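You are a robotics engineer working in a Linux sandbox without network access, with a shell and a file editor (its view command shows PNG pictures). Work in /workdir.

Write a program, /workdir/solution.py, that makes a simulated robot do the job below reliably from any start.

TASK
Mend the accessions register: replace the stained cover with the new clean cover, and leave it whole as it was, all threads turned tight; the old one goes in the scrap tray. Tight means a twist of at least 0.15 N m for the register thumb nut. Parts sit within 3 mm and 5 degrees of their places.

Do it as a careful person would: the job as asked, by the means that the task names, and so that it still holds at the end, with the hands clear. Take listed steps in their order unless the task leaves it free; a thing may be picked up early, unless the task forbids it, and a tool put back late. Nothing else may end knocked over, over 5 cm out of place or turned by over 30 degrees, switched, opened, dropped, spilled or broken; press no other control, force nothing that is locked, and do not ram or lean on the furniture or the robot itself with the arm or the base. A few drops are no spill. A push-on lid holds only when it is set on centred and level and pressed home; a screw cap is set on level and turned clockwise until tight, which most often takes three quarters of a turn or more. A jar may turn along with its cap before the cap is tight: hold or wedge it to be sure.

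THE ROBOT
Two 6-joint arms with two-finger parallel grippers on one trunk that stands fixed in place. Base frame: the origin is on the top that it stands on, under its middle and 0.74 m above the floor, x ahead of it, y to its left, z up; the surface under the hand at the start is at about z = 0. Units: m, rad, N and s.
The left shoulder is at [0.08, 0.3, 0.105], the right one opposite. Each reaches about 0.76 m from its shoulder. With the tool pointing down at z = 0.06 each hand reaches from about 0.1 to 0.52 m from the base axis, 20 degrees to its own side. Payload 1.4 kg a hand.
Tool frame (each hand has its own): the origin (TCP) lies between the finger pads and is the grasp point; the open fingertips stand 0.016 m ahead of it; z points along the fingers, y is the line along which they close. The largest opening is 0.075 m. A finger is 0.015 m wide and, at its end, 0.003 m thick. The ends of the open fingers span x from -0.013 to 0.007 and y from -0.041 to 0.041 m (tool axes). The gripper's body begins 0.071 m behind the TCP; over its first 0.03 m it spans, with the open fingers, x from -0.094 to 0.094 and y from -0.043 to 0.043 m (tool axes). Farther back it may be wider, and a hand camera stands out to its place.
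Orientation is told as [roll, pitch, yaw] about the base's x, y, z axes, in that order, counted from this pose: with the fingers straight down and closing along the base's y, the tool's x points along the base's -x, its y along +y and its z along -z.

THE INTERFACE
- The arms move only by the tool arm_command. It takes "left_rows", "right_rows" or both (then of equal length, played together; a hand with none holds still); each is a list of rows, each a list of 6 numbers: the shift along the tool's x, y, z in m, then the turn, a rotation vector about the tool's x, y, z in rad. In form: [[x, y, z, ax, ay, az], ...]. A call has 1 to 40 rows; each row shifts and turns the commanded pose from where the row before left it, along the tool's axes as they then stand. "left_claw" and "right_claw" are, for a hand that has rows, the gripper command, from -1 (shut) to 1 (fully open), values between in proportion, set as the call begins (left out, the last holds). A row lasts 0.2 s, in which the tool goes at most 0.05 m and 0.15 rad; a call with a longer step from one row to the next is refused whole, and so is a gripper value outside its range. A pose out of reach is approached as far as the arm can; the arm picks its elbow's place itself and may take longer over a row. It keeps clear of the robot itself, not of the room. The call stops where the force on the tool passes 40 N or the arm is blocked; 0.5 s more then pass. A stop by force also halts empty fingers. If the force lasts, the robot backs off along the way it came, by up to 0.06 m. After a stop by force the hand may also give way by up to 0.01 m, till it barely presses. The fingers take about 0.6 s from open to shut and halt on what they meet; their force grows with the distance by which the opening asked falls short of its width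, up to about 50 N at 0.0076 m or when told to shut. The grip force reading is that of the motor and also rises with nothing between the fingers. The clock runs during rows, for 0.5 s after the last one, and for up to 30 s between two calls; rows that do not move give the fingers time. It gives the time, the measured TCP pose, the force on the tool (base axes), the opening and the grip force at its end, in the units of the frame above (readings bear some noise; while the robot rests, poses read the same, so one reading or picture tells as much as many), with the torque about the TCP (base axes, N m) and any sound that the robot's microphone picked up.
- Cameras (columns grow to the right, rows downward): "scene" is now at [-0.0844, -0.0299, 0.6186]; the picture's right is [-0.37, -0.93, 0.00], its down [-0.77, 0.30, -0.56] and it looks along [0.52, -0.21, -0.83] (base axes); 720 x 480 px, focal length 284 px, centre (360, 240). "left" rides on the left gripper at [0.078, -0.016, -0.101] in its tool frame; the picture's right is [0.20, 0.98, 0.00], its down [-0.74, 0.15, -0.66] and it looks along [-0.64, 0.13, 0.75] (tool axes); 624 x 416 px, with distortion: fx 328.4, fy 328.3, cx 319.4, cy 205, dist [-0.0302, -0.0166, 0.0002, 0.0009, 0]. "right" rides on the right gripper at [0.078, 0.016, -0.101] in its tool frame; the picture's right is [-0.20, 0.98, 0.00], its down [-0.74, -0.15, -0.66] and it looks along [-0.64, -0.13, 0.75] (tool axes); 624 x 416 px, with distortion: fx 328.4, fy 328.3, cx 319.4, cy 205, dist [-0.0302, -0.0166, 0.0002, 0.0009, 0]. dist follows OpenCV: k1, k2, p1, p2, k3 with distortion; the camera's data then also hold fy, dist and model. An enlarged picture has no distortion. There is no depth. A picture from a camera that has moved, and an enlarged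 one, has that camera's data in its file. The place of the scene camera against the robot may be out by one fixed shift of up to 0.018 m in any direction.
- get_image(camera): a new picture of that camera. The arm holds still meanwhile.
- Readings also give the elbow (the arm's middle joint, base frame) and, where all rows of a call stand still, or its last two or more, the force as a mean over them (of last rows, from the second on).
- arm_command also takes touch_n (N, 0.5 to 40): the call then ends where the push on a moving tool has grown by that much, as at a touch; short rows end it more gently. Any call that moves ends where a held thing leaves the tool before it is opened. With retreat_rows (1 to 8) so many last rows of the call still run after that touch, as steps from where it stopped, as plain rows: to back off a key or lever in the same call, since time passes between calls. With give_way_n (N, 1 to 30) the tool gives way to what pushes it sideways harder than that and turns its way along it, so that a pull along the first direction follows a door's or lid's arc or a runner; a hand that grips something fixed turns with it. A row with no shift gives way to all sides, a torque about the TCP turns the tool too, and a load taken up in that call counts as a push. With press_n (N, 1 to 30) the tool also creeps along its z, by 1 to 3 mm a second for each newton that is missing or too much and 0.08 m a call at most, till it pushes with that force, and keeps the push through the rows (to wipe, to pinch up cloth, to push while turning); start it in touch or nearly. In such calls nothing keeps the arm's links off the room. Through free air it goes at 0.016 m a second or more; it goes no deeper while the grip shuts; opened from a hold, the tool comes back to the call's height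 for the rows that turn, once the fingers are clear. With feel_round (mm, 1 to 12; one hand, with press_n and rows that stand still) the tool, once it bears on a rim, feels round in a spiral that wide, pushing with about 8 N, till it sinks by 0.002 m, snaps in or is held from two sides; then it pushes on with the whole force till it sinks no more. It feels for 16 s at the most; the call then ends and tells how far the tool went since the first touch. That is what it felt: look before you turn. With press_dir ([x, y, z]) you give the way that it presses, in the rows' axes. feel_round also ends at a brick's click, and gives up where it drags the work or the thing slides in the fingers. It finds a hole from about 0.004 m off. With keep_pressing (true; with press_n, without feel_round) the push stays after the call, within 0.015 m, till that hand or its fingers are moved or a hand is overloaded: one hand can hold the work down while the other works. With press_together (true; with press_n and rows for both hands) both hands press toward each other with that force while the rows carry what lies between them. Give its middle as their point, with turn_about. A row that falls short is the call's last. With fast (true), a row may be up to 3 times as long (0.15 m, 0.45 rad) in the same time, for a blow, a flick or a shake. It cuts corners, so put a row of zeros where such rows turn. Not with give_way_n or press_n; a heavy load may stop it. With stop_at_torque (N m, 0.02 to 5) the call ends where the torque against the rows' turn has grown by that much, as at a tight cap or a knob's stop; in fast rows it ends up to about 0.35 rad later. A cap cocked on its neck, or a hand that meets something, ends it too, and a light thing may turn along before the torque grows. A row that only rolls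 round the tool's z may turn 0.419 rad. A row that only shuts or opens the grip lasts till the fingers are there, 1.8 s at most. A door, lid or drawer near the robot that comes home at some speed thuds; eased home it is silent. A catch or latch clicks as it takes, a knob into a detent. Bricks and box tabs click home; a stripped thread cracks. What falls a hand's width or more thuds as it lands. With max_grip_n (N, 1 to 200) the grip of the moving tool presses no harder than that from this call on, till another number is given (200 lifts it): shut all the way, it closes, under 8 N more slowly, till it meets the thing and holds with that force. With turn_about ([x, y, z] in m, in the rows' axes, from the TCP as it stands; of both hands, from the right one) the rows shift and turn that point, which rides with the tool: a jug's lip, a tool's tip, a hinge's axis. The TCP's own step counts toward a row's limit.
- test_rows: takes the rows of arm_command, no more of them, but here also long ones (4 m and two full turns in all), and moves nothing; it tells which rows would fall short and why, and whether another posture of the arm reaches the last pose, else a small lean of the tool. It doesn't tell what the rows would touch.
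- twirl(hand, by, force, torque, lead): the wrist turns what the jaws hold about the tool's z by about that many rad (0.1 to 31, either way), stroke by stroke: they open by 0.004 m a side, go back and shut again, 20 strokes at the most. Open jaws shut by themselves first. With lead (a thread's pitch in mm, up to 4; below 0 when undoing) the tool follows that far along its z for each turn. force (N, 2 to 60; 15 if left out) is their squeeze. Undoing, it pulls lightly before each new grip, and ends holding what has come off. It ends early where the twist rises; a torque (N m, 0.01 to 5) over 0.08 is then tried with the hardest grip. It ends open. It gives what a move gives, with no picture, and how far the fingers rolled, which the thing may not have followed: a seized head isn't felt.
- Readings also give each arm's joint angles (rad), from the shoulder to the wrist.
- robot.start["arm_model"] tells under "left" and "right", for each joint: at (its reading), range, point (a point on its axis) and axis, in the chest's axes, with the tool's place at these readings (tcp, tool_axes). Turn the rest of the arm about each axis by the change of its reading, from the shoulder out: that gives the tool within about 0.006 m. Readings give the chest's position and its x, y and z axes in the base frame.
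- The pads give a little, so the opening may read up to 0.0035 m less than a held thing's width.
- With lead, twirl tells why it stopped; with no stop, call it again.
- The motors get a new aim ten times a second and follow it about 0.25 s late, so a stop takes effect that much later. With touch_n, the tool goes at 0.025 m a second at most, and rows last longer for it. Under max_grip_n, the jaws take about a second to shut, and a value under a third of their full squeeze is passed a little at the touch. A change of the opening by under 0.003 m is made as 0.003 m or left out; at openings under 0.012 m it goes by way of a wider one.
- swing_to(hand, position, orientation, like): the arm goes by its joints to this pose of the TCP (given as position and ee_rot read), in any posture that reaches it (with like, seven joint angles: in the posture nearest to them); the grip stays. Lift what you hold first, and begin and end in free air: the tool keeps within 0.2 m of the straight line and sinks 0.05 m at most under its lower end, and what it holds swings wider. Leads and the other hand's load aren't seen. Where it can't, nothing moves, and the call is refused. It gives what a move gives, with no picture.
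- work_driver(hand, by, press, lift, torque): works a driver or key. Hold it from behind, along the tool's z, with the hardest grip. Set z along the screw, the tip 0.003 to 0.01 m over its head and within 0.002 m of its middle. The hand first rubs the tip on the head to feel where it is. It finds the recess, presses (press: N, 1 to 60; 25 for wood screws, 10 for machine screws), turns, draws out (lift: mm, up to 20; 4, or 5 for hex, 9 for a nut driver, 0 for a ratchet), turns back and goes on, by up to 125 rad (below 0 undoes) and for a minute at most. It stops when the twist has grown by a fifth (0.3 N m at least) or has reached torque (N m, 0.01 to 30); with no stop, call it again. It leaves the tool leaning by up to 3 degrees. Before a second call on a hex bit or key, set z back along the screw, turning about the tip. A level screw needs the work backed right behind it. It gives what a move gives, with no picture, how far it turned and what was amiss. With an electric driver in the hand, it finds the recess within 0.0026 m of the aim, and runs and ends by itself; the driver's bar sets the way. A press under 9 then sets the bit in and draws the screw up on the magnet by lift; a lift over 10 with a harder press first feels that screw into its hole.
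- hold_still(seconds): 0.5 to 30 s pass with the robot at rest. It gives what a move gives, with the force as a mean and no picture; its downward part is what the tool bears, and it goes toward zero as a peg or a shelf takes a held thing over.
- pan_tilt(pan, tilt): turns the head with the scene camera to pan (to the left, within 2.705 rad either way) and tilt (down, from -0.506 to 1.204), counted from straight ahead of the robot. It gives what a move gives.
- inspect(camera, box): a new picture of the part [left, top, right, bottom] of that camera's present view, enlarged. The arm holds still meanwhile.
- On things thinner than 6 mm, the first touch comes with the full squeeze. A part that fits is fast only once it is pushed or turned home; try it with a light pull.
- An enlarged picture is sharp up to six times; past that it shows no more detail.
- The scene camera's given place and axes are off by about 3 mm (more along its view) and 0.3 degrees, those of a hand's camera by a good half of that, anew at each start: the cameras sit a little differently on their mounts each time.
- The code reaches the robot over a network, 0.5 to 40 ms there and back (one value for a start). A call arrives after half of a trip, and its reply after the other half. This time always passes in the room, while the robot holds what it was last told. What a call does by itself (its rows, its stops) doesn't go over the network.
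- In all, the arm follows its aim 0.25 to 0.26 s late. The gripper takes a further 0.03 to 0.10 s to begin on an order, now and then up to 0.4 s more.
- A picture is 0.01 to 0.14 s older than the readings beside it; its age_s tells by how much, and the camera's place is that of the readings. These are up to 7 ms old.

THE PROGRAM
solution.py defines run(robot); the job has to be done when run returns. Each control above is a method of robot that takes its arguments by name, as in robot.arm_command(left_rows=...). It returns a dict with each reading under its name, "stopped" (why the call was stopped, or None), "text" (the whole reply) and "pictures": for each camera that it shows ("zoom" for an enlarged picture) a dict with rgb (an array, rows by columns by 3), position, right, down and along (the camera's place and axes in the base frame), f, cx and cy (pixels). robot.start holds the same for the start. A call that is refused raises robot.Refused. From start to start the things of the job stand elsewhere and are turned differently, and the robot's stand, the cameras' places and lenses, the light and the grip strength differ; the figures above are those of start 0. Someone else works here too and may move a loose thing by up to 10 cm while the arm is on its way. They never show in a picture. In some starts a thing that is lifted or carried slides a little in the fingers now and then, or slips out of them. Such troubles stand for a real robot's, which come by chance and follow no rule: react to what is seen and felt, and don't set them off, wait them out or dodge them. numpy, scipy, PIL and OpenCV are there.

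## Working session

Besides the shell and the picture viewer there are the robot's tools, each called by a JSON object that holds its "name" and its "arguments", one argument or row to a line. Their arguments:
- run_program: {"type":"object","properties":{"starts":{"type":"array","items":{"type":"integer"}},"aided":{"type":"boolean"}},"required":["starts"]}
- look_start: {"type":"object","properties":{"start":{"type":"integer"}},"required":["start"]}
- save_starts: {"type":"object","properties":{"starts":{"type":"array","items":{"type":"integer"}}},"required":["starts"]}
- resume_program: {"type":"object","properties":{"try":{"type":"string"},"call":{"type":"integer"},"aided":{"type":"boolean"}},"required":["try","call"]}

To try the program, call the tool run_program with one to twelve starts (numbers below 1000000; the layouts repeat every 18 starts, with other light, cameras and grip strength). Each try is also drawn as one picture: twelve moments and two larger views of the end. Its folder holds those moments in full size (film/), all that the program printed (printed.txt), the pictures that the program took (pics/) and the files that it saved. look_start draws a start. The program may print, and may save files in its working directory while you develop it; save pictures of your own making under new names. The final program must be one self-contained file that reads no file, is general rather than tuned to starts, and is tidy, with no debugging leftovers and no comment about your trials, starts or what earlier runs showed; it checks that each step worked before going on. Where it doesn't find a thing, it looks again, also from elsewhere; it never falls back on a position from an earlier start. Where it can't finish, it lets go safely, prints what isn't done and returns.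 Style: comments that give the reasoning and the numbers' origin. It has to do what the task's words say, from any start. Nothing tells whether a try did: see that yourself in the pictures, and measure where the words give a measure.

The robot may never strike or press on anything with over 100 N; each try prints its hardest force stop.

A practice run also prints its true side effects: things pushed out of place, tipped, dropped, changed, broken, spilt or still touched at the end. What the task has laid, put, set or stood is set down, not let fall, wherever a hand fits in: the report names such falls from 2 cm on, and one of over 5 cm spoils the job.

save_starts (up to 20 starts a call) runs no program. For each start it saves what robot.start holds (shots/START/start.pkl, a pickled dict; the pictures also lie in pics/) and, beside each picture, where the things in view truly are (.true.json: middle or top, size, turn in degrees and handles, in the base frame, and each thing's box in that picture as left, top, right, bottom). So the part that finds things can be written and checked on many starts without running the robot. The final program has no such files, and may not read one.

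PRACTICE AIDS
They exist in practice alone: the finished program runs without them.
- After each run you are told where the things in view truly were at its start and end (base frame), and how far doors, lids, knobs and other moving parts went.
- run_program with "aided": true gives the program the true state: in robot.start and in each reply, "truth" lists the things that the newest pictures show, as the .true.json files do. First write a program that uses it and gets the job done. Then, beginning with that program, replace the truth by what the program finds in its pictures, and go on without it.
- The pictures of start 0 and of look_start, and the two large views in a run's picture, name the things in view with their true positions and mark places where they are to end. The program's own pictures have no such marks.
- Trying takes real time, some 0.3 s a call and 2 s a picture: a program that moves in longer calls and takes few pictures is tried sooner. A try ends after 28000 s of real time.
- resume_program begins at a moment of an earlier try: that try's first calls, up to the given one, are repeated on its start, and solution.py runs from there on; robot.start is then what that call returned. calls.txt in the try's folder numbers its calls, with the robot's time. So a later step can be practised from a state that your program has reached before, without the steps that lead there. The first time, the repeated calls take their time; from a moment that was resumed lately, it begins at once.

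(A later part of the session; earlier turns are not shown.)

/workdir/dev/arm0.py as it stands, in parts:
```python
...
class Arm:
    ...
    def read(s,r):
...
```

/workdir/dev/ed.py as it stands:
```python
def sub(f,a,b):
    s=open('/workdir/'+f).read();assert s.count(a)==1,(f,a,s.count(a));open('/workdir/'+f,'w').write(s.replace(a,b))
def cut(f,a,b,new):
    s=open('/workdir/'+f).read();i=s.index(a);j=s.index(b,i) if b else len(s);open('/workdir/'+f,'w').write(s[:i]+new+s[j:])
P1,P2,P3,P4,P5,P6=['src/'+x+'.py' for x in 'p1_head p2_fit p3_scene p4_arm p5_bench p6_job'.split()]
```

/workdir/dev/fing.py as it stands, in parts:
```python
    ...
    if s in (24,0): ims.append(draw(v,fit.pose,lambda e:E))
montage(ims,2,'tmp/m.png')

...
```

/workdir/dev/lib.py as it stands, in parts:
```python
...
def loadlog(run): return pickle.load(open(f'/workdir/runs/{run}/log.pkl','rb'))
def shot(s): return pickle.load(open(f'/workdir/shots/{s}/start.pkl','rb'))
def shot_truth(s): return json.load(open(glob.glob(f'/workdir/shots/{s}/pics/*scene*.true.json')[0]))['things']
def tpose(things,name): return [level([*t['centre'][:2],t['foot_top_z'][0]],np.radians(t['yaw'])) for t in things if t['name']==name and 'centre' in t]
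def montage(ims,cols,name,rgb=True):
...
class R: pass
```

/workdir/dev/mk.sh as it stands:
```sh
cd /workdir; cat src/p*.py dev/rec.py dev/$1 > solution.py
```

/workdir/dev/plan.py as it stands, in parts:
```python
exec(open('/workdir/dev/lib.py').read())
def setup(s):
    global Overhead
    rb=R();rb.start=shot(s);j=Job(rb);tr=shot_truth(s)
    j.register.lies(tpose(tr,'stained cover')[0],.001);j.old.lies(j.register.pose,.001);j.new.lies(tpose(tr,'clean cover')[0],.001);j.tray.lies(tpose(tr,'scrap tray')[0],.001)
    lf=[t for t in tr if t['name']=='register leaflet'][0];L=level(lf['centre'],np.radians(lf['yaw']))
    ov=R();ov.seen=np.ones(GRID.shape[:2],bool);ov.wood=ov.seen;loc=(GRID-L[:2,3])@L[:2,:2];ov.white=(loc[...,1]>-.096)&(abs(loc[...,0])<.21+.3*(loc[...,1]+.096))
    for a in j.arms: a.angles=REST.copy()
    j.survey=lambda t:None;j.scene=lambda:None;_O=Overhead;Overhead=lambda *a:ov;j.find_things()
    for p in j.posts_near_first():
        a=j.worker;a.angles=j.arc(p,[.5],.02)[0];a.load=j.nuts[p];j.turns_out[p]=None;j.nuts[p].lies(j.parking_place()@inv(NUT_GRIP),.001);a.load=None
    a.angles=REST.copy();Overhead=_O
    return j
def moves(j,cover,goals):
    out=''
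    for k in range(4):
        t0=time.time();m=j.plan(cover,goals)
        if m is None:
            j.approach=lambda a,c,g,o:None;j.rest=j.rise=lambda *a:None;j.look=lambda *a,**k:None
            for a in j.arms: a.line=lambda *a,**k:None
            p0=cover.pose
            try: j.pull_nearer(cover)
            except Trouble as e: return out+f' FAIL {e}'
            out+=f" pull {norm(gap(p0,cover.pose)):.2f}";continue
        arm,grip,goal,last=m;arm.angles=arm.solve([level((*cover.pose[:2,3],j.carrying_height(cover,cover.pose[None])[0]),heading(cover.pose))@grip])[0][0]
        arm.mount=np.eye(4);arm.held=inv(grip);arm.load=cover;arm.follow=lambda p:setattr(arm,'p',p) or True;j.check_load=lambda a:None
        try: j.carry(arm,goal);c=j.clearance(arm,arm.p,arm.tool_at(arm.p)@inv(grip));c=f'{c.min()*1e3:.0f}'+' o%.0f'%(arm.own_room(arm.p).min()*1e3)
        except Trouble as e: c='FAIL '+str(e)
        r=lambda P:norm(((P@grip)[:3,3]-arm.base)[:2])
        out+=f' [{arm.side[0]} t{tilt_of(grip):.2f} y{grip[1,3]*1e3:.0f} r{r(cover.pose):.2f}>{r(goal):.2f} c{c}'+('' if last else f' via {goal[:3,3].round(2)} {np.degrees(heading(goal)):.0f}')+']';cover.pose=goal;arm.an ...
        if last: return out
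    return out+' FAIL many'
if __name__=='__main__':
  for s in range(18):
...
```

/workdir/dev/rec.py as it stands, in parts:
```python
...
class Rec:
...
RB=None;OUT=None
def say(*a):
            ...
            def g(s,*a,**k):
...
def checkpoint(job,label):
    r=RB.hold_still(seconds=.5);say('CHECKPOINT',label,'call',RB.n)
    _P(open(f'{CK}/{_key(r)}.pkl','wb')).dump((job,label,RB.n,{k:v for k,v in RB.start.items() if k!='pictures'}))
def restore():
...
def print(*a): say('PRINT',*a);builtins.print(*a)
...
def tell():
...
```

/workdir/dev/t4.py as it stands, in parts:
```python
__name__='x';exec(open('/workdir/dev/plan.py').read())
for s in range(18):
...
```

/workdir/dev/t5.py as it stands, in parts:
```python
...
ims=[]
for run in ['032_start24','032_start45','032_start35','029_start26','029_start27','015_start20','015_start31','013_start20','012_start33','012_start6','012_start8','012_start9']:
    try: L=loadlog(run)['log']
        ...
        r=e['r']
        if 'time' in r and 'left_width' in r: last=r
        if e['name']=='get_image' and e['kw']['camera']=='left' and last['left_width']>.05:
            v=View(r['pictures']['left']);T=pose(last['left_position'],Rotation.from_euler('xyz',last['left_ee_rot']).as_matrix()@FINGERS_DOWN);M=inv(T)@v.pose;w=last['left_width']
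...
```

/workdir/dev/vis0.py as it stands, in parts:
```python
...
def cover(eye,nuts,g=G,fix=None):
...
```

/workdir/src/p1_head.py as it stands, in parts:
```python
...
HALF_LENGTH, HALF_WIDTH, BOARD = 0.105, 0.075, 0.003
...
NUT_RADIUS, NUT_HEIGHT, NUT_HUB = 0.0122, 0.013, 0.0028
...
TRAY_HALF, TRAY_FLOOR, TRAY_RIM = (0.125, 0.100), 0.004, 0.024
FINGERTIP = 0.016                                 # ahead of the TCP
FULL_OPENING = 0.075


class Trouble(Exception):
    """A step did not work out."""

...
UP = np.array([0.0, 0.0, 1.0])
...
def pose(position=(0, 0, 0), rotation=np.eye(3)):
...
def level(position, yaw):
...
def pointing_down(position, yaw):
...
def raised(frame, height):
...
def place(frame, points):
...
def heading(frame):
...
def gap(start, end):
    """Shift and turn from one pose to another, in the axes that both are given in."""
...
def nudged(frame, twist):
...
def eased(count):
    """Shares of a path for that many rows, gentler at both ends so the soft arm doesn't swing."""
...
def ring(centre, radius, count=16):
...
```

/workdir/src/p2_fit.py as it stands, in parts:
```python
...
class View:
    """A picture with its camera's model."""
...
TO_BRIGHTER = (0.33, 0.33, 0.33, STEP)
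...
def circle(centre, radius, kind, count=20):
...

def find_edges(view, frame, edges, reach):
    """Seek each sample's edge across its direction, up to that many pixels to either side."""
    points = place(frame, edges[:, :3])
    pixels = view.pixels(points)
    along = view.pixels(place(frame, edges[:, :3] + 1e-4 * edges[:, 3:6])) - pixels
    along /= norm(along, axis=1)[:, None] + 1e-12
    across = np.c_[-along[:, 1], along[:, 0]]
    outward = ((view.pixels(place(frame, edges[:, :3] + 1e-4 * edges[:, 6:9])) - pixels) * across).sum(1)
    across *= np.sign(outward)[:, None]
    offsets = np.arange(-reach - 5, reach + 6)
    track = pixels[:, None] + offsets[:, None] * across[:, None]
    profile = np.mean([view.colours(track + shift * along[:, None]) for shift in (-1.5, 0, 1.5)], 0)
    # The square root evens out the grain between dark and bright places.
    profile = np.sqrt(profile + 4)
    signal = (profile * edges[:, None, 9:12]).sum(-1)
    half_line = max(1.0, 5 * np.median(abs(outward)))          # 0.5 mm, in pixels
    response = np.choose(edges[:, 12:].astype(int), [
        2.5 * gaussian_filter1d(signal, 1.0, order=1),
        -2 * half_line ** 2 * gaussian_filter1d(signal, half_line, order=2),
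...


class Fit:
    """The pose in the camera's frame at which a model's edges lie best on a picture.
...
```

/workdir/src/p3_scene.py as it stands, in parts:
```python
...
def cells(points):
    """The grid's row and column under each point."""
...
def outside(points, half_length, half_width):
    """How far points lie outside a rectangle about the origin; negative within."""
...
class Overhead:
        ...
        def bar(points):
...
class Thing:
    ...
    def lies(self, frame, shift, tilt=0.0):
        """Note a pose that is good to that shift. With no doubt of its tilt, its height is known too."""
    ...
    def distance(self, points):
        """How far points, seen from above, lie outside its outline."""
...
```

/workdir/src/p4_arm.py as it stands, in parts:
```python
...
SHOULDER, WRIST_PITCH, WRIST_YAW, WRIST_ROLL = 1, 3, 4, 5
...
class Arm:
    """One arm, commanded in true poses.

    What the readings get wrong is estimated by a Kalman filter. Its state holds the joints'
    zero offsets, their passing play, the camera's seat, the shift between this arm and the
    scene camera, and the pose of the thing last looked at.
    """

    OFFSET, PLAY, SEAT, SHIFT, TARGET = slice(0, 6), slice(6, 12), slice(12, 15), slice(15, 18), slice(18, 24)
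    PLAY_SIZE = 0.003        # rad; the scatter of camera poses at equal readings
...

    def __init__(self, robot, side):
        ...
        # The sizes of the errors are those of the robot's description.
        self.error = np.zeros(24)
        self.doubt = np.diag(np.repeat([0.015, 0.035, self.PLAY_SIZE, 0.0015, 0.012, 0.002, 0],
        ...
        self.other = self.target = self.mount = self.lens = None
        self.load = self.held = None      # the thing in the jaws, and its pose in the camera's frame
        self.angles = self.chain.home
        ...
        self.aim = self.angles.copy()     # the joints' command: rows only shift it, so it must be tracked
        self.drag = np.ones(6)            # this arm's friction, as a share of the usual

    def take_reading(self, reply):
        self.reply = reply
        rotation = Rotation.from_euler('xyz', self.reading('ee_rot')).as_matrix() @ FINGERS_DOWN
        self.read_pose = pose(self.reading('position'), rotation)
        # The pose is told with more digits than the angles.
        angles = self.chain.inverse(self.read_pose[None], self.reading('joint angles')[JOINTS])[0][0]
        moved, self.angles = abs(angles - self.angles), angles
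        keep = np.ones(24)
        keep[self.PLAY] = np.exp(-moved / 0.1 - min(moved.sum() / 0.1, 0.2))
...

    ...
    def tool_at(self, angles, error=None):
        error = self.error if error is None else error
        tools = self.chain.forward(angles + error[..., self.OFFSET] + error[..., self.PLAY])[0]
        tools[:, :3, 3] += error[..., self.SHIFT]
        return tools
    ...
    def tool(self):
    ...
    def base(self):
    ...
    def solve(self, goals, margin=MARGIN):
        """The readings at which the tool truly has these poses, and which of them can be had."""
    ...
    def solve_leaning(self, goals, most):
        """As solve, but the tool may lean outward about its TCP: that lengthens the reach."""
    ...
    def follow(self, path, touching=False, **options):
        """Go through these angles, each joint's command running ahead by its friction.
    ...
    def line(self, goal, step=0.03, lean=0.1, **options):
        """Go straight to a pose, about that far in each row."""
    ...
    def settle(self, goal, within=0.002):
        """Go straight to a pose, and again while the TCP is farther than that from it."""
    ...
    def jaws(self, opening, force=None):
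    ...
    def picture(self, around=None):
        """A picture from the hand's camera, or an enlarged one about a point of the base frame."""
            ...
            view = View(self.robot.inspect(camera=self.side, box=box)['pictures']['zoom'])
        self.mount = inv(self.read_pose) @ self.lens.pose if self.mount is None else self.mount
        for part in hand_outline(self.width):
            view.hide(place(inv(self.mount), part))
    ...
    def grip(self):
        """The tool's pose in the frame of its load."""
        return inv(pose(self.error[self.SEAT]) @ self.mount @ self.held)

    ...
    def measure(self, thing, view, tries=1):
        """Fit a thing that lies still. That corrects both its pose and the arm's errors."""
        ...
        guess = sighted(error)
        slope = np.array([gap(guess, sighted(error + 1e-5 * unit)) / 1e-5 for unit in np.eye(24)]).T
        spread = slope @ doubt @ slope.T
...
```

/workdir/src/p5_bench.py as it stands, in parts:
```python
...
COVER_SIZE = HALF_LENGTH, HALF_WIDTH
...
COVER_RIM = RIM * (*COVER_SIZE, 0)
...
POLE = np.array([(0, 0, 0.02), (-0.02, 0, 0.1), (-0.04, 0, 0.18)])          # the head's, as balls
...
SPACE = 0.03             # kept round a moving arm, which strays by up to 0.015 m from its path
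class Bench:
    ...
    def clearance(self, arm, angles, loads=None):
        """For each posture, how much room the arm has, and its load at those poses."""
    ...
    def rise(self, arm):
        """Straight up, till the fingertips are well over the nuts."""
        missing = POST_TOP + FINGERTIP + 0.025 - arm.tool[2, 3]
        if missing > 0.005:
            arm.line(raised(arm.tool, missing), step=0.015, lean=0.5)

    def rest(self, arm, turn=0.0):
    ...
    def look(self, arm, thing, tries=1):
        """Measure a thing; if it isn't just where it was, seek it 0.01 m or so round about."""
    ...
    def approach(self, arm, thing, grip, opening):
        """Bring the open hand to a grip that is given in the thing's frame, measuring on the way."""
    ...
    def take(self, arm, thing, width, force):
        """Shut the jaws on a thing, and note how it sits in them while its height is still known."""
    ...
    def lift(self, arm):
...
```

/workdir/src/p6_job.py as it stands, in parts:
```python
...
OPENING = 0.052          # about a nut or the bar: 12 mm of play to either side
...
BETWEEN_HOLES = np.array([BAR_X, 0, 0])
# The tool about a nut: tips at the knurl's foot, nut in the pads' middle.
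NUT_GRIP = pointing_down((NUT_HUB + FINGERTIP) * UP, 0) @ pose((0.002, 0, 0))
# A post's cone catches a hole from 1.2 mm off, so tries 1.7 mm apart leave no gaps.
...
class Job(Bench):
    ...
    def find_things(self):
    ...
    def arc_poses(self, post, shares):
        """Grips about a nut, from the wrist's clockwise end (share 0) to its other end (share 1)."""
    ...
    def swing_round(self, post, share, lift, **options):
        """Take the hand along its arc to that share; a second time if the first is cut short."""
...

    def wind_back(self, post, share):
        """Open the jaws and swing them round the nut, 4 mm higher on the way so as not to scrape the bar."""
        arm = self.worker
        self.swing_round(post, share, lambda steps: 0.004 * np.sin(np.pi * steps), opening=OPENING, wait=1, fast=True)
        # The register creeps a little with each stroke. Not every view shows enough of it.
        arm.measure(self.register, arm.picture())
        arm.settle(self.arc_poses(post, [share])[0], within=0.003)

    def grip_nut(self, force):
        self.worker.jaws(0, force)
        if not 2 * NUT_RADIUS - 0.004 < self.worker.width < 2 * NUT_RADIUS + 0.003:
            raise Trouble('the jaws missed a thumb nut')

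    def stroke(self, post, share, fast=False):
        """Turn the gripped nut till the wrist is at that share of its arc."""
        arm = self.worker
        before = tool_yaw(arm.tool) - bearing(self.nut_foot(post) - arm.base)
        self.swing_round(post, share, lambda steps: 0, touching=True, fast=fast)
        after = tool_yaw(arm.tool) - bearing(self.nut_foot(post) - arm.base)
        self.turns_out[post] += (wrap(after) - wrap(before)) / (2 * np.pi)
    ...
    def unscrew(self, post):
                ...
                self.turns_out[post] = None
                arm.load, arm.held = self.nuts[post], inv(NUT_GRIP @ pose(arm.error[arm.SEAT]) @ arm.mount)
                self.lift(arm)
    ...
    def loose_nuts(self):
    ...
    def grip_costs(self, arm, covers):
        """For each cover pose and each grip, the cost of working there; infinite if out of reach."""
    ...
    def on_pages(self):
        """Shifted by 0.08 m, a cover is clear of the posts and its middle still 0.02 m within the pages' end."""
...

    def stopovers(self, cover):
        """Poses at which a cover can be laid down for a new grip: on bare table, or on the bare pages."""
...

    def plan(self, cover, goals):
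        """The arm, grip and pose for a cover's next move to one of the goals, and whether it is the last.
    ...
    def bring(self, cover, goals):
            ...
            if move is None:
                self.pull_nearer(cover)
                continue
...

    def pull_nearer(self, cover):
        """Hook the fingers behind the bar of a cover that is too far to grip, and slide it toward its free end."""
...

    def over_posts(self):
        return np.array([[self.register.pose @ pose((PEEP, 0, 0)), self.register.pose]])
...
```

```bash
cd /workdir && cat > tmp/e.py <<'E'
exec(open('/workdir/dev/ed.py').read())
sub(P1,"""FULL_OPENING = 0.075
""","""FULL_OPENING = 0.075
# A finger's outline as its camera sees it, fitted to many pictures: tool x, distance from the pad's face, tool z.
FINGER_OUTLINE = np.array([(-46.7, 1.7, -33), (-15.8, -0.3, 2), (-3.6, -0.3, 15.4), (7, -0.1, 14.8),
                           (6.9, 2.5, 13), (7.1, 6.9, -12.2), (7.2, 22.7, -50)]) / 1000
""")
sub(P2,"""def find_edges(""","""def finger_edges(eye, width):
    \"\"\"The dark fingers against whatever is behind them, in the tool's frame.\"\"\"
    edges = []
    for side in (-1, 1):
        corners = (FINGER_OUTLINE + (0, width / 2, 0)) * (1, side, 1)
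        edges += [line(start, end, side * np.cross(eye - start, end - start), TO_BRIGHTER, 0.002)
                  for start, end in zip(corners, corners[1:])]
    return np.vstack(edges)


def find_edges(""")
sub(P4,"""zero offsets, their passing play, the camera's seat, the shift between this arm and the
    scene camera, and the pose of the thing last looked at.""","""zero offsets, their passing play, the shift between this arm and the scene camera, and the
    pose of the thing last looked at.""")
sub(P4,"OFFSET, PLAY, SEAT, SHIFT, TARGET = slice(0, 6), slice(6, 12), slice(12, 15), slice(15, 18), slice(18, 24)","OFFSET, PLAY, SHIFT, TARGET = slice(0, 6), slice(6, 12), slice(12, 15), slice(15, 21)")
cut(P4,"        self.error = np.zeros(24)","        self.load = self.held","""        self.error = np.zeros(21)
        self.doubt = np.diag(np.repeat([0.015, 0.035, self.PLAY_SIZE, 0.012, 0.002, 0], [3, 3, 6, 2, 1, 6]) ** 2)
        self.other = self.target = None
""")
sub(P4,"""        self.drag = np.ones(6)            # this arm's friction, as a share of the usual
""","""        self.drag = np.ones(6)            # this arm's friction, as a share of the usual
        self.lens = View(robot.start['pictures'][side])
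        self.mount = self.find_mount()

    def find_mount(self):
        \"\"\"The camera's pose in the tool's frame. It is up to 4 mm from where it is said to be; the fingers show how.\"\"\"
        given, doubt = inv(self.lens.pose) @ self.read_pose, np.diag(np.repeat([0.002, 0.003], 3) ** 2)
        fit = Fit(self.lens, lambda eye: finger_edges(eye, self.width), given, doubt, tries=8)
        return inv(fit.pose if fit.matched > 70 else given)       # half of the outline
""")
sub(P4,"keep = np.ones(24)","keep = np.ones_like(self.error)")
sub(P4,"        self.mount = inv(self.read_pose) @ self.lens.pose if self.mount is None else self.mount\n","")
sub(P4,"""        error = self.error if error is None else error
        return self.tool_at(self.angles, error)[0] @ pose(error[self.SEAT]) @ self.mount""","""        return self.tool_at(self.angles, error)[0] @ self.mount""")
sub(P4,"inv(pose(self.error[self.SEAT]) @ self.mount @ self.held)","inv(self.mount @ self.held)")
sub(P4,"for unit in np.eye(24)]","for unit in np.eye(len(error))]")
sub(P6,"inv(NUT_GRIP @ pose(arm.error[arm.SEAT]) @ arm.mount)","inv(NUT_GRIP @ arm.mount)")
sub(P5,"""        if missing > 0.005:
            arm.line(raised(arm.tool, missing), step=0.015, lean=0.5)
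""","""        if missing < 0.005:
            return
        try:
            arm.line(raised(arm.tool, missing), step=0.015, lean=0.5)
        except Trouble:
            # At full reach or at a joint's stop there is no straight way, but the shoulder can always lift.
            turn = (np.arange(6) == SHOULDER) * missing / norm((arm.tool[:3, 3] - arm.base)[:2])
            arm.follow(arm.angles - eased(6)[:, None] * turn)
""")
sub(P6,"""# The tool about a nut: tips at the knurl's foot, nut in the pads' middle.
NUT_GRIP = pointing_down((NUT_HUB + FINGERTIP) * UP, 0) @ pose((0.002, 0, 0))""","""# The tool about a nut: tips just over the knurl's foot, nut in the pads' middle.
NUT_GRIP = pointing_down((NUT_HUB + 0.001 + FINGERTIP) * UP, 0) @ pose((0.002, 0, 0))""")
cut(P6,"    def wind_back(","    def stroke(","""    def wind_back(self, post, share):
        \"\"\"Open the jaws and swing them round the nut, 5 mm higher on the way so as not to catch the bar.\"\"\"
        arm, goal = self.worker, self.arc_poses(post, [share])[0]
        self.swing_round(post, share, lambda steps: np.minimum(0.02 * np.sin(np.pi * steps), 0.005),
                         opening=OPENING, wait=1, fast=True)
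        # A free swing ends within 6 mm of its goal.
        if norm(gap(arm.tool, goal)[:3]) > 0.012:
            raise Trouble('a finger has caught on the register')
        # The register creeps a little with each stroke. Not every view shows enough of it.
        arm.measure(self.register, arm.picture())
        arm.settle(self.arc_poses(post, [share])[0], within=0.003)

    def grip_nut(self, force):
        \"\"\"The pads give a little. Jaws that are too low read the bar's width, which is 3.6 mm more.\"\"\"
        self.worker.jaws(0, force)
        if not -0.004 < self.worker.width - 2 * NUT_RADIUS < 0.0018:
            raise Trouble('the jaws missed a thumb nut')

""")
E
python tmp/e.py; grep -n SEAT src/*.py dev/rec.py dev/plan.py; cat > tmp/a.py <<'E'
exec(open('/workdir/dev/lib.py').read())
M=[]
for s in list(range(36))+[45,46]:
    rb=R();rb.start=shot(s)
    for side in ('left','right'):
        t0=time.time();a=Arm(rb,side);g=inv(a.read_pose)@a.lens.pose;M.append((place(g@inv(a.mount),FINGERTIP*UP)-FINGERTIP*UP)*1e3)
M=np.array(M);print(M.mean(0),M.std(0),abs(M).min(),M[48],time.time()-t0)
# repeatability within a run
for run in ('032_start24','032_start45'):
    L=loadlog(run);rb=R();rb.start=L['start'];a=Arm(rb,'left');m0=a.mount;out=[]
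    for e in L['log']:
        r=e['r']
        if 'left_width' in r: a.take_reading(r)
        if e['name']=='get_image' and e['kw']['camera']=='left' and a.width>.045:
            a.lens=View(r['pictures']['left']);given=inv(a.lens.pose)@a.read_pose
            f=Fit(a.lens,lambda eye:finger_edges(eye,a.width),given,np.diag(np.repeat([0.002,0.003],3)**2),tries=8)
            out.append([f.matched,*(place(m0@f.pose,FINGERTIP*UP)-FINGERTIP*UP)*1e3])
    out=np.array(out);print(run,len(out),out.mean(0),out.std(0))
E
python tmp/a.py; cut -c1-170 runs/032_start28/trace.txt | head -20; ls runs/032_start28 runs/032_start28/film
```

```text
src/p6_job.py:6:SEAT_STIFFNESS = 0.26    # N m more for each rad that a nut is turned past its seat
src/p6_job.py:232:            step = np.clip((TIGHT - self.twist) / SEAT_STIFFNESS, 0.1, 0.8)
src/p6_job.py:359:            if -self.turns_out[post] * 2 * np.pi * SEAT_STIFFNESS < 0.08:
[ 0.152 -0.1   -0.001] [1.759 1.308 1.638] 0.0024049349523456998 [0.439 3.063 3.638] 0.09325623512268066
032_start24 19 [78.421  0.572 -0.086 -0.857] [16.336  0.242  0.049  0.357]
032_start45 50 [104.64    0.145  -0.044  -0.271] [26.105  0.125  0.04   0.178]
[0 0] ===== find_things
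[0 0] > survey 
[1 6]   mv l 22   tcp [236.  301.5 328.7] miss [-0.5  1.5 -0.4] [-10  -5   5  -3  -5  -9] w 75.100 F [ 0.3 -2.7  2.4] Mz -0.020
[2 11]   mv r 22   tcp [ 234.3 -303.4  328.3] miss [-2.3 -3.4 -0.8] [ -8 -10   9  -1  10  -6] w 75.100 F [1.5 1.9 2. ] Mz -0.030
[5 12] fit register_edges OK 291 0.740 [-4.7 -3.9  1.1] [-0.4 -1.6 -2.6]
[6 12] fit cover_edges OK 391 1.000 [-0.2  1.2  1.6] [0.2 0.3 0.3]
[7 16] CHECKPOINT find_things call 7
[7 16] ===== draw_near_new_cover
[7 16] > pull_nearer clean cover
[7 16] PRINT Trouble: the clean cover is out of reach
[7 16] > start_afresh
[7 16] > release
[7 16] > survey 
[10 18] fit register_edges OK 289 0.730 [-4.7 -3.   2.1] [-0.4 -1.6 -2.6]
[11 18] fit cover_edges OK 391 1.000 [-0.2  1.2  1.6] [0.2 0.3 0.3]
[11 18] > pull_nearer clean cover
[11 18] PRINT Trouble: the clean cover is out of reach
[11 18] > start_afresh
[11 18] > release
[11 18] > survey 
runs/032_start28:
calls.txt
f005.jpg
f006.jpg
f010.jpg
f011.jpg
f014.jpg
f015.jpg
f018.jpg
f019.jpg
f022.jpg
f023.jpg
f026.jpg
f027.jpg
film
film.png
log.pkl
pics
printed.txt
solution.py
trace.txt

runs/032_start28/film:
00_0s.png
01_6s.png
02_11s.png
03_12s.png
04_18s.png
05_18s.png
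06_23s.png
07_28s.png
08_28s.png
09_33s.png
10_38s.png
11_40s.png
```

View /workdir/runs/032_start28/film/03_12s.png

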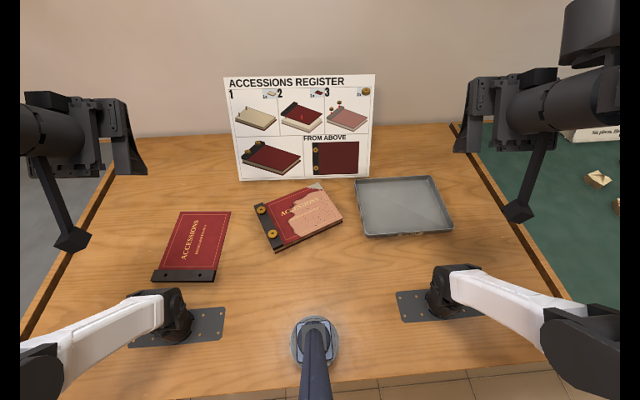

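```bash
cd /workdir && cat > tmp/a.py <<'E'
exec(open('/workdir/dev/plan.py').read().split("if __name__")[0])
import matplotlib;matplotlib.use('Agg');import matplotlib.pyplot as plt
fig,ax=plt.subplots(3,6,figsize=(20,10))
for s,a in enumerate(ax.flat):
    tr=shot_truth(s)
    for name,c,sz in (('stained cover','r',COVER_SIZE),('clean cover','g',COVER_SIZE),('scrap tray','k',TRAY_HALF),('register leaflet','b',(.21,.09))):
        T=tpose(tr,name)[0];p=place(T,np.array([(-1,-1,0),(-1,1,0),(1,1,0),(1,-1,0),(-1,-1,0)])*(*sz,0));a.plot(-p[:,1],p[:,0],c)
        if 'cover' in name: a.plot(-p[:2,1],p[:2,0],c,lw=5)
    j=setup(s)
    for arm in j.arms: a.add_patch(plt.Circle((-arm.base[1],arm.base[0]),.055));a.add_patch(plt.Circle((-arm.base[1],arm.base[0]),.46,fill=False,ls=':'))
    a.set_xlim(-.6,.6);a.set_ylim(-.1,.75);a.set_aspect(1);a.set_title(s)
plt.tight_layout();plt.savefig('tmp/m.png',dpi=80);print(j.arms[0].base)
print(np.array([gap(tpose(shot_truth(s),n)[0],tpose(shot_truth(s+18),n)[0]) for s in range(4) for n in ('clean cover','stained cover')]))
E
python tmp/a.py
```

```text
Traceback (most recent call last):
  File "/workdir/tmp/a.py", line 2, in <module>
    import matplotlib;matplotlib.use('Agg');import matplotlib.pyplot as plt
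    ^^^^^^^^^^^^^^^^^
ModuleNotFoundError: No module named 'matplotlib'
```

View /workdir/tmp/m.png

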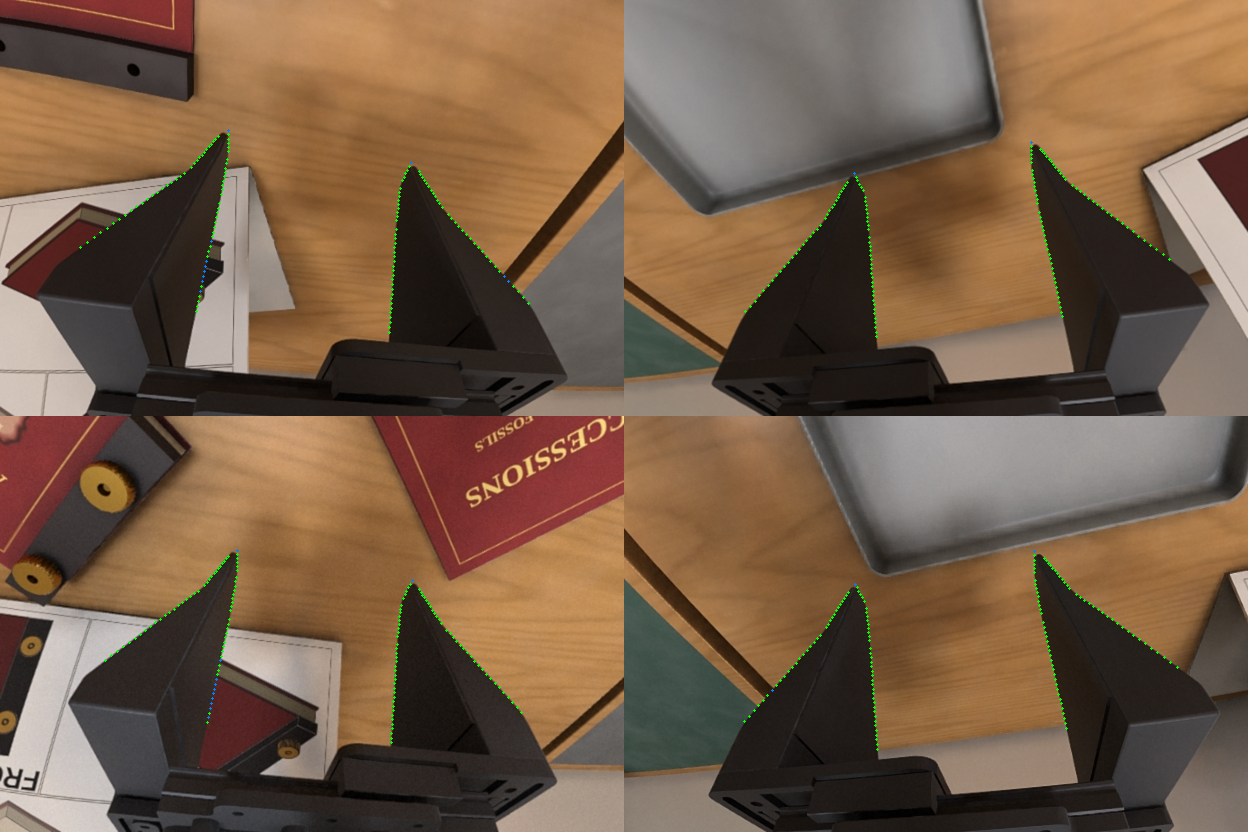

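```bash
cd /workdir && cat > tmp/a.py <<'E'
exec(open('/workdir/dev/plan.py').read().split("if __name__")[0])
ims=[]
def P(p): return np.c_[(-p[...,1]+.6)*250,(.75-p[...,0])*250].astype(np.int32)
for s in range(18):
    tr=shot_truth(s);im=np.full((215,300,3),255,'u1');im[:,0]=im[0]=0
    for name,c,sz in (('stained cover',(255,0,0),COVER_SIZE),('clean cover',(0,160,0),COVER_SIZE),('scrap tray',(0,0,0),TRAY_HALF),('register leaflet',(0,0,255),(.21,.09))):
        T=tpose(tr,name)[0];p=place(T,np.array([(-1,-1,0),(-1,1,0),(1,1,0),(1,-1,0),(-1,-1,0)])*(*sz,0));cv2.polylines(im,[P(p)],0,c,1)
        if 'cover' in name: cv2.polylines(im,[P(p[:2])],0,c,4)
    rb=R();rb.start=shot(s)
    for side in ('left','right'):
        b=Arm(rb,side).base;cv2.circle(im,tuple(map(int,P(b[None])[0])),14,(0,0,0),-1);cv2.circle(im,tuple(map(int,P(b[None])[0])),115,(150,150,150),1)
    cv2.putText(im,str(s),(5,20),0,.6,(0,0,0));ims.append(im)
montage(ims,5,'tmp/m.png');print(b)
print(np.array([gap(tpose(shot_truth(s),n)[0],tpose(shot_truth(s+18),n)[0]) for s in range(3) for n in ('clean cover','stained cover')]))
E
python tmp/a.py
```

```text
[ 0.06 -0.3   0.  ]
[[0. 0. 0. 0. 0. 0.]
 [0. 0. 0. 0. 0. 0.]
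 [0. 0. 0. 0. 0. 0.]
 [0. 0. 0. 0. 0. 0.]
 [0. 0. 0. 0. 0. 0.]
 [0. 0. 0. 0. 0. 0.]]
```

View /workdir/tmp/m.png

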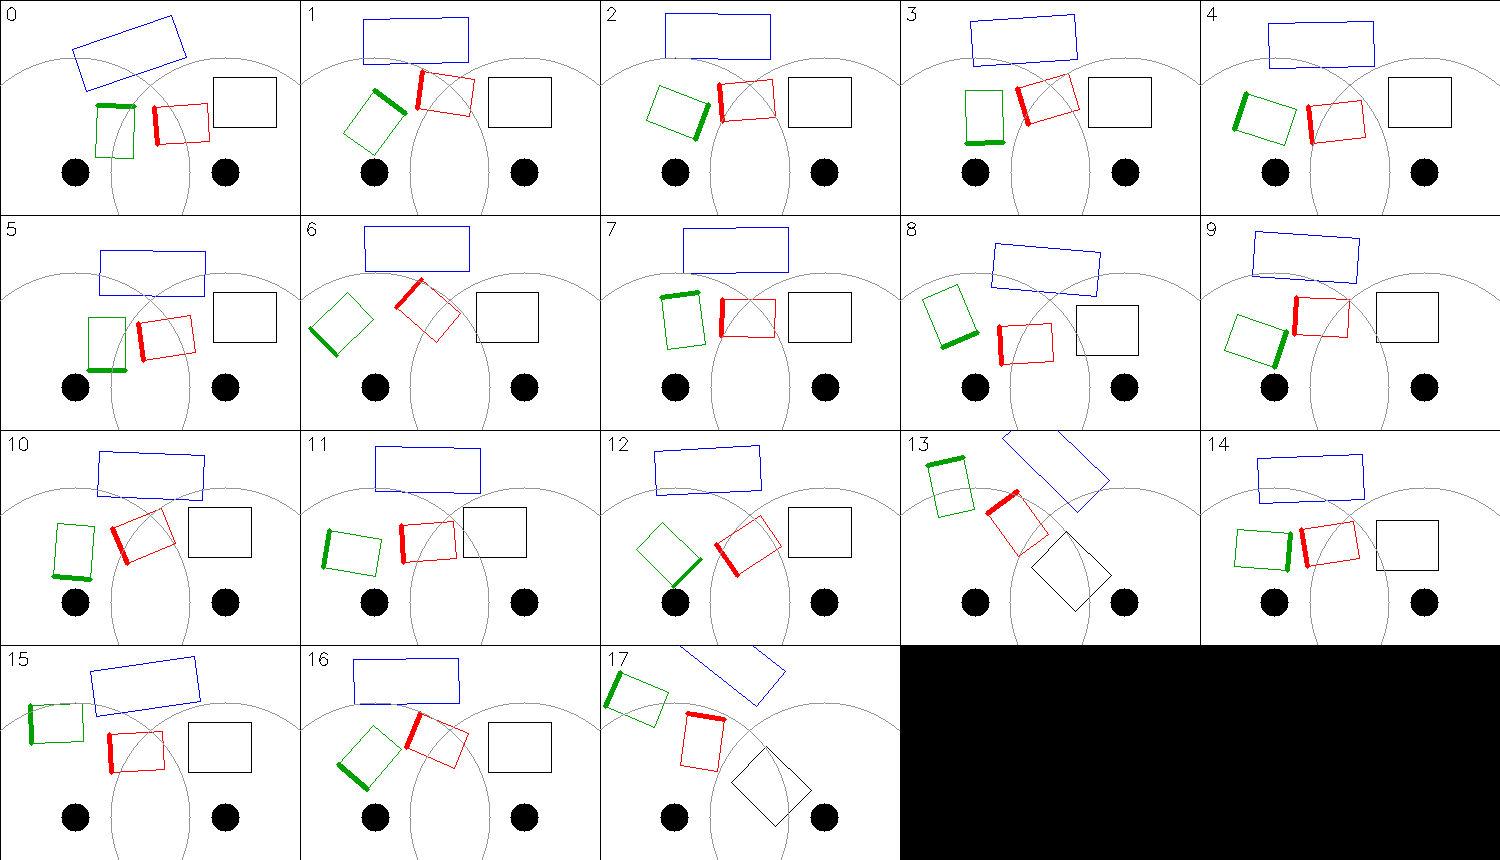

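```bash
cd /workdir && cat > tmp/e.py <<'E'
exec(open('/workdir/dev/ed.py').read())
cut(P6,"    def stopovers(","    def plan(","""    def table_room(self, cover, poses):
        \"\"\"How far a cover at these poses is from the other things, the robot's feet and the table's edge.\"\"\"
        rims = COVER_RIM @ poses[:, :3, :3].swapaxes(1, 2) + poses[:, None, :3, 3]
        rooms = [np.where(self.room.table[cells(rims)], self.room.clearance(rims), -1).min(1)]
        rooms += [thing.distance(rims).min(1) for thing in (self.register, self.tray, self.old, self.new)
                  if thing is not cover and thing is not self.top]
        round_things = [(nut.pose[:3, 3], NUT_RADIUS) for nut in self.loose_nuts()]
        for point, radius in round_things + [(POLE[0], 0.05)] + [(arm.base, 0.085) for arm in self.arms]:
            local = ((point - poses[:, :3, 3])[:, None] @ poses[:, :3, :3])[:, 0]
            rooms.append(outside(local, *COVER_SIZE) - radius)
        return np.min(rooms, axis=0)

    def stopovers(self, cover):
        \"\"\"Poses at which a cover can be laid down for a new grip: on bare table, or on the bare pages.\"\"\"
        steps = np.arange(-0.16, 0.161, 0.04)
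        poses = np.array([level((*(cover.pose[:2, 3] + (x, y)), 0), yaw)
                          for x in steps for y in steps for yaw in np.arange(16) * np.pi / 8])
        return np.array([*poses[self.table_room(cover, poses) > 0.025], *self.on_pages()])

""")
cut(P6,"    def pull_nearer(","    def over_posts(","""    def slide_plan(self, cover):
        \"\"\"The arm, its grip on the board, and a pose nearby from which the cover's bar is easy to take.\"\"\"
        arm = min(self.arms, key=lambda arm: norm(cover.pose[:3, 3] - arm.base))
        shifts = np.vstack([ring(0 * UP, radius) for radius in np.arange(0.03, 0.19, 0.03)])
        goals, halfway = (np.array([pose(part * shift) @ cover.pose for shift in shifts]) for part in (1, 0.5))
        least = min(self.table_room(cover, cover.pose[None])[0], 0.02)
        free = np.minimum(self.table_room(cover, goals), self.table_room(cover, halfway)) >= least
        costs = np.where(free, self.grip_costs(arm, goals).min(1) + 5 * norm(shifts, axis=1), np.inf)
        goal = goals[costs.argmin()]
        # The camera is to face the cover's middle, and the fingers to press as near to it as they can.
        grips = np.array([pointing_down((x, y, BOARD + FINGERTIP), yaw) for x in (0, 0.04, 0.08, -0.04)
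                          for y in (0, 0.03, -0.03) for yaw in np.arange(8) * np.pi / 4])
        spoilt = 5 * norm(grips[:, :2, 3], axis=1) + 2 * (grips[:, :2, 0] * grips[:, :2, 3]).sum(1)
        for frame in (cover.pose, goal):
            angles, reached = arm.solve(frame @ grips, margin=0.15)
            spoilt += 25 * np.maximum(SPACE - self.clearance(arm, angles), 0) + np.where(reached, 0, np.inf)
        if cover is self.top or costs.min() + spoilt.min() == np.inf:
            raise Trouble(f'the {cover.name} is out of reach')
        return arm, grips[spoilt.argmin()], goal

    def slide_cover(self, cover):
        \"\"\"Press the open fingertips on a cover whose bar is too near or too far to grip, and drag it.\"\"\"
        arm, grip, goal = self.slide_plan(cover)
        self.rest(arm.other)
        self.approach(arm, cover, raised(grip, 0.004), OPENING)
        # Aimed 8 mm too low, the arm presses with about 5 N.
        start = cover.pose @ grip
        poses = [raised(start, -0.008 * share) for share in eased(3)]
        poses += [raised(nudged(start, share * gap(start, goal @ grip)), -0.008) for share in eased(20)]
        arm.follow(arm.solve_leaning(poses, 0.1)[0], touching=True)
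        cover.lies(goal, 0.008)
        self.rise(arm)
        self.look(arm, cover, tries=20)

""")
s=open('/workdir/'+P6).read().replace('self.pull_nearer','self.slide_cover');open('/workdir/'+P6,'w').write(s)
E
python tmp/e.py; sed -i 's/pull_nearer/slide_cover/' dev/rec.py
cat > dev/e13.py <<'E'
def go():
    j=Job(RB);j.find_things();tell();j.slide_cover(j.new);tell();say(j.new.pose[:3,3],np.degrees(heading(j.new.pose)));say(j.plan(j.new,j.over_posts()) is not None)
E
bash dev/mk.sh e13.py; python - <<'E'
s=open('/workdir/dev/plan.py').read()
a=s.index("            j.approach=");b=s.index("        arm,grip,goal,last=m")
s=s[:a]+"""            p0=cover.pose
            try: _,g,cover.pose=j.slide_plan(cover)
            except Trouble as e: return out+f' FAIL {e}'
            out+=f" slide {gap(p0,cover.pose)[:2].round(2)} at {g[:2,3]}";continue
"""+s[b:]
open('/workdir/dev/plan.py','w').write(s)
E
python dev/plan.py
```

```text
0  [r t0.00 y-2 r0.32>0.28 c88 o89] |  [l t0.00 y-2 r0.30>0.42 c48 o101]
1  [r t0.30 y-3 r0.52>0.29 c33 o74] |  [l t0.00 y-2 r0.28>0.39 c15 o103]
2  [r t0.30 y-7 r0.48>0.29 c64 o113] |  [l t0.00 y2 r0.23>0.15 c34 o29 via [0.3  0.33 0.  ] 22] [l t0.00 y-2 r0.16>0.37 c37 o32]
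3  [r t0.30 y-7 r0.47>0.29 c60 o113] |  [l t0.00 y-2 r0.14>0.37 c21 o16]
4  [r t0.15 y-0 r0.48>0.29 c53 o85] |  [l t0.00 y-2 r0.27>0.28 c67 o74]
5  [r t0.00 y-2 r0.37>0.28 c56 o79] |  [r t0.15 y-4 r0.48>0.34 c25 o88]
6  [l t0.45 y-9 r0.39>0.52 c36 o160] |  [l t0.00 y-2 r0.27>0.38 c52 o86]
7  [r t0.30 y-7 r0.48>0.29 c72 o113] |  [l t0.00 y-2 r0.36>0.37 c76 o104]
8  [l t0.30 y-7 r0.20>0.50 c48 o79] |  [l t0.00 y-2 r0.21>0.23 c47 o47]
9  [l t0.45 y-9 r0.29>0.52 c56 o100] |  [l t0.30 y-3 r0.16>0.17 c26 o21 via [0.29 0.42 0.  ] 45] [l t0.00 y-2 r0.17>0.31 c32 o46]
10  [r t0.15 y-4 r0.46>0.29 c40 o111] |  [l t0.15 y18 r0.12>0.34 c4 o-1]
11  [l t0.30 y-7 r0.26>0.48 c76 o113] |  [l t0.00 y-2 r0.27>0.29 c56 o78]
12  [r t0.15 y-4 r0.41>0.29 c99 o116] |  [l t0.45 y-5 r0.14>0.32 c16 o13]
13  [l t0.00 y-2 r0.40>0.37 c61 o102] |  slide [-0.11  0.05] at [0. 0.] [l t0.00 y-2 r0.47>0.38 c118 o113]
14  [l t0.30 y-7 r0.25>0.50 c64 o119] |  [l t0.00 y2 r0.20>0.16 c36 o31 via [0.27 0.43 0.  ] 45] [l t0.00 y-2 r0.16>0.28 c23 o18]
15  [r t0.45 y-9 r0.51>0.29 c45 o105] |  [l t0.00 y-2 r0.41>0.32 c23 o63]
16  [l t0.00 y-2 r0.38>0.39 c56 o104 via [ 0.34 -0.02  0.02] -113] [r t0.00 y2 r0.48>0.29 c57 o89] |  [l t0.00 y-2 r0.19>0.38 c60 o57]
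17  [l t0.00 y-2 r0.41>0.37 c52 o112] |  [l t0.45 y-27 r0.54>0.37 c114 o152]
```

{"name": "run_program", "arguments": {
  "starts": [28,31],
  "aided": true
}}

```text
start 28: the program ran to its end; ended at 33 s after 15 calls; force stops 0; side effects: none; picture: runs/034_start28/film.png
truly, at the start (base frame, m): accessions register middle [0.326, 0.023, 0.023], turned -67.0 degrees; clean cover middle [0.264, 0.304, 0.007], turned -5.0 degrees; register thumb nut middle [0.252, 0.09, 0.042], turned -67.0 degrees; register thumb nut middle [0.329, 0.123, 0.042], turned -67.0 degrees; stained cover middle [0.326, 0.023, 0.029], turned -67.0 degrees; scrap tray top [0.34, -0.28, 0.004], turned -90.0 degrees; scrap tray middle [0.34, -0.28, 0.012], turned -90.0 degrees; register leaflet middle [0.567, -0.005, 0.133], turned -92.0 degrees
truly, at the end (base frame, m): accessions register middle [0.326, 0.023, 0.023], turned -67.0 degrees; clean cover middle [0.299, 0.305, 0.007], turned -5.0 degrees; register thumb nut middle [0.252, 0.09, 0.042], turned -67.0 degrees; register thumb nut middle [0.329, 0.123, 0.042], turned -67.0 degrees; stained cover middle [0.326, 0.023, 0.029], turned -67.0 degrees; scrap tray top [0.34, -0.28, 0.004], turned -90.0 degrees; scrap tray middle [0.34, -0.28, 0.012], turned -90.0 degrees; register leaflet middle [0.567, -0.005, 0.133], turned -92.0 degrees

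start 31: the program ran to its end; ended at 37 s after 17 calls; force stops 0; side effects: none; picture: runs/034_start31/film.png
truly, at the start (base frame, m): accessions register middle [0.374, 0.127, 0.023], turned -144.0 degrees; clean cover middle [0.52, 0.396, 0.007], turned -168.0 degrees; register thumb nut middle [0.423, 0.215, 0.042], turned -144.0 degrees; register thumb nut middle [0.472, 0.147, 0.042], turned -144.0 degrees; stained cover middle [0.374, 0.127, 0.029], turned -144.0 degrees; scrap tray top [0.184, -0.085, 0.004], turned -135.0 degrees; scrap tray middle [0.184, -0.085, 0.012], turned -135.0 degrees; register leaflet middle [0.632, -0.024, 0.133], turned -135.0 degrees
truly, at the end (base frame, m): accessions register middle [0.374, 0.127, 0.023], turned -144.0 degrees; clean cover middle [0.454, 0.401, 0.007], turned -168.0 degrees; register thumb nut middle [0.423, 0.215, 0.042], turned -144.0 degrees; register thumb nut middle [0.472, 0.147, 0.042], turned -144.0 degrees; stained cover middle [0.374, 0.127, 0.029], turned -144.0 degrees; scrap tray top [0.184, -0.085, 0.004], turned -135.0 degrees; scrap tray middle [0.184, -0.085, 0.012], turned -135.0 degrees
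Traceback (most recent call last):
  File "solution.py", line 1982, in run
    try: go()
  File "solution.py", line 1759, in slide_cover
    self.look(arm, cover, tries=20)
  File "solution.py", line 1169, in look
    raise Trouble(f'the {thing.name} is not where it was')
<run_path>.Trouble: the clean cover is not where it was
```

```bash
cd /workdir && for r in 034_start28 034_start31; do grep -v TRUTH runs/$r/trace.txt | sed -n 6,22p | cut -c1-180; done
```

```text
[5 12] fit register_edges OK 291 0.740 [-4.7 -3.9  1.1] [-0.4 -1.6 -2.6]
[6 12] fit cover_edges OK 390 1.000 [-0.2  1.2  1.6] [0.2 0.3 0.3]
[6 12] > slide_cover clean cover
[6 12] > approach left clean cover  0.052
[8 21]   mv l 14   tcp [259.6 304.3  85.6] miss [-0.4  0.1  0.6] [ 2 -2  0  2  3  2] w 52.100 F [0.6 1.4 1.8] Mz 0.040
[9 21] fit cover_edges OK 159 1.000 [-3.7  5.3  8.3] [-3.3 -0.4 -1.2]
[10 23]   mv l 3   tcp [257.8 304.   40.1] miss [-1.  -0.3 -0.9] [-1  1  3 -1 -2  1] w 52.100 F [ 0.4 -0.9  2. ] Mz -0.010
[11 23] fit cover_edges OK 145 0.950 [ 0.1 -0.1 -0.5] [-0.1  0.2 -0.4]
[12 25]   mv l 2   tcp [258.9 304.2  22.9] miss [ 0.4 -0.1 -0.2] [ 1  5 -3  1  0 -3] w 52.100 F [ 0.5 -0.7  1.2] Mz -0.040
[13 30]   mv l 23  T tcp [297.8 303.3  20.7] miss [-22.2  -0.9   9.6] [  3 -14  -5 106   0   2] w 52.100 F [-6.1  0.4  4.6] Mz 0.040
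[14 33]   mv l 6   tcp [297.8 304.4  84.9] miss [-0.   1.2 -1.4] [-3  7 -1  0  1 -5] w 52.100 F [-0.2 -0.6 -2.3] Mz 0.020
[15 33] fit cover_edges OK 149 0.960 [  3.8 -21.7 -17. ] [ 0.1  0.2 -0.4]
[15 33] [0.3   0.305 0.   ] -4.588
[15 33] True
[5 11] fit register_edges OK 292 0.920 [ 5.3 -1.  10.7] [-0.  -0.8 -1.2]
[6 11] fit cover_edges OK 432 1.000 [ 2.   4.1 -2. ] [-0.1 -0.3 -0.3]
[6 11] > slide_cover clean cover
[6 11] > approach left clean cover  0.052
[8 23]   mv l 30   tcp [526.7 387.1  84.8] miss [-0.8 -2.7 -0.2] [  4   6 -11  12  -5   4] w 52.000 F [-6.1 -0.6 -1.9] Mz 0.060
[9 23] fit cover_edges OK 256 1.000 [-4.  -8.7 -4.8] [ 0.2 -1.3 -0.8]
[10 25]   mv l 3   tcp [526.9 389.1  38.9] miss [-0.6 -1.8 -2. ] [ 2  1  5 -2 -5  4] w 52.000 F [ 0.8 -0.9  2.5] Mz 0.030
[11 25] fit cover_edges OK 236 0.930 [-0.8 -0.  -0. ] [ 0.1 -0.1 -0.1]
[12 27]   mv l 2   tcp [528.3 390.3  25. ] miss [ 1.  -0.4  2.1] [ 1 -5  1 -3 -1  0] w 52.000 F [ 7.1 -0.3  0.8] Mz 0.060
[13 28]   mv l 1   tcp [526.1 389.8  20.5] miss [-1.4 -1.  -2.5] [ 1  7 -2  6 -1  1] w 52.000 F [-4.7 -0.9  0.5] Mz 0.030
[14 29]   mv l 1   tcp [527.  390.   21.5] miss [-0.5 -0.8 -1.5] [ 1  5 -3  4 -1  1] w 52.000 F [ 4.8 -0.2  0.5] Mz 0.040
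[15 35]   mv l 23  T tcp [455.6 393.8  22. ] miss [18.2  4.1 11. ] [  1 -16 -16 -48  12  -9] w 51.700 F [6.4 0.2 3.1] Mz 0.060
[16 38]   mv l 6   tcp [455.4 395.7  84.8] miss [-0.2  1.9 -1.5] [-5  1  4 -5  0 -2] w 52.000 F [ 0.1 -0.2 -2.3] Mz 0.030
[17 38] fit cover_edges FAIL 106 0.300 [12.8  0.3 -0.3] [-0.   0.2  0.1]
[17 38] fit cover_edges FAIL 94 0.210 [ 9.5 -0.2  6.4] [ 0.1 -0.5 -0. ]
[17 38] Traceback (most recent call last):
  File "solution.py", line 1982, in run
```

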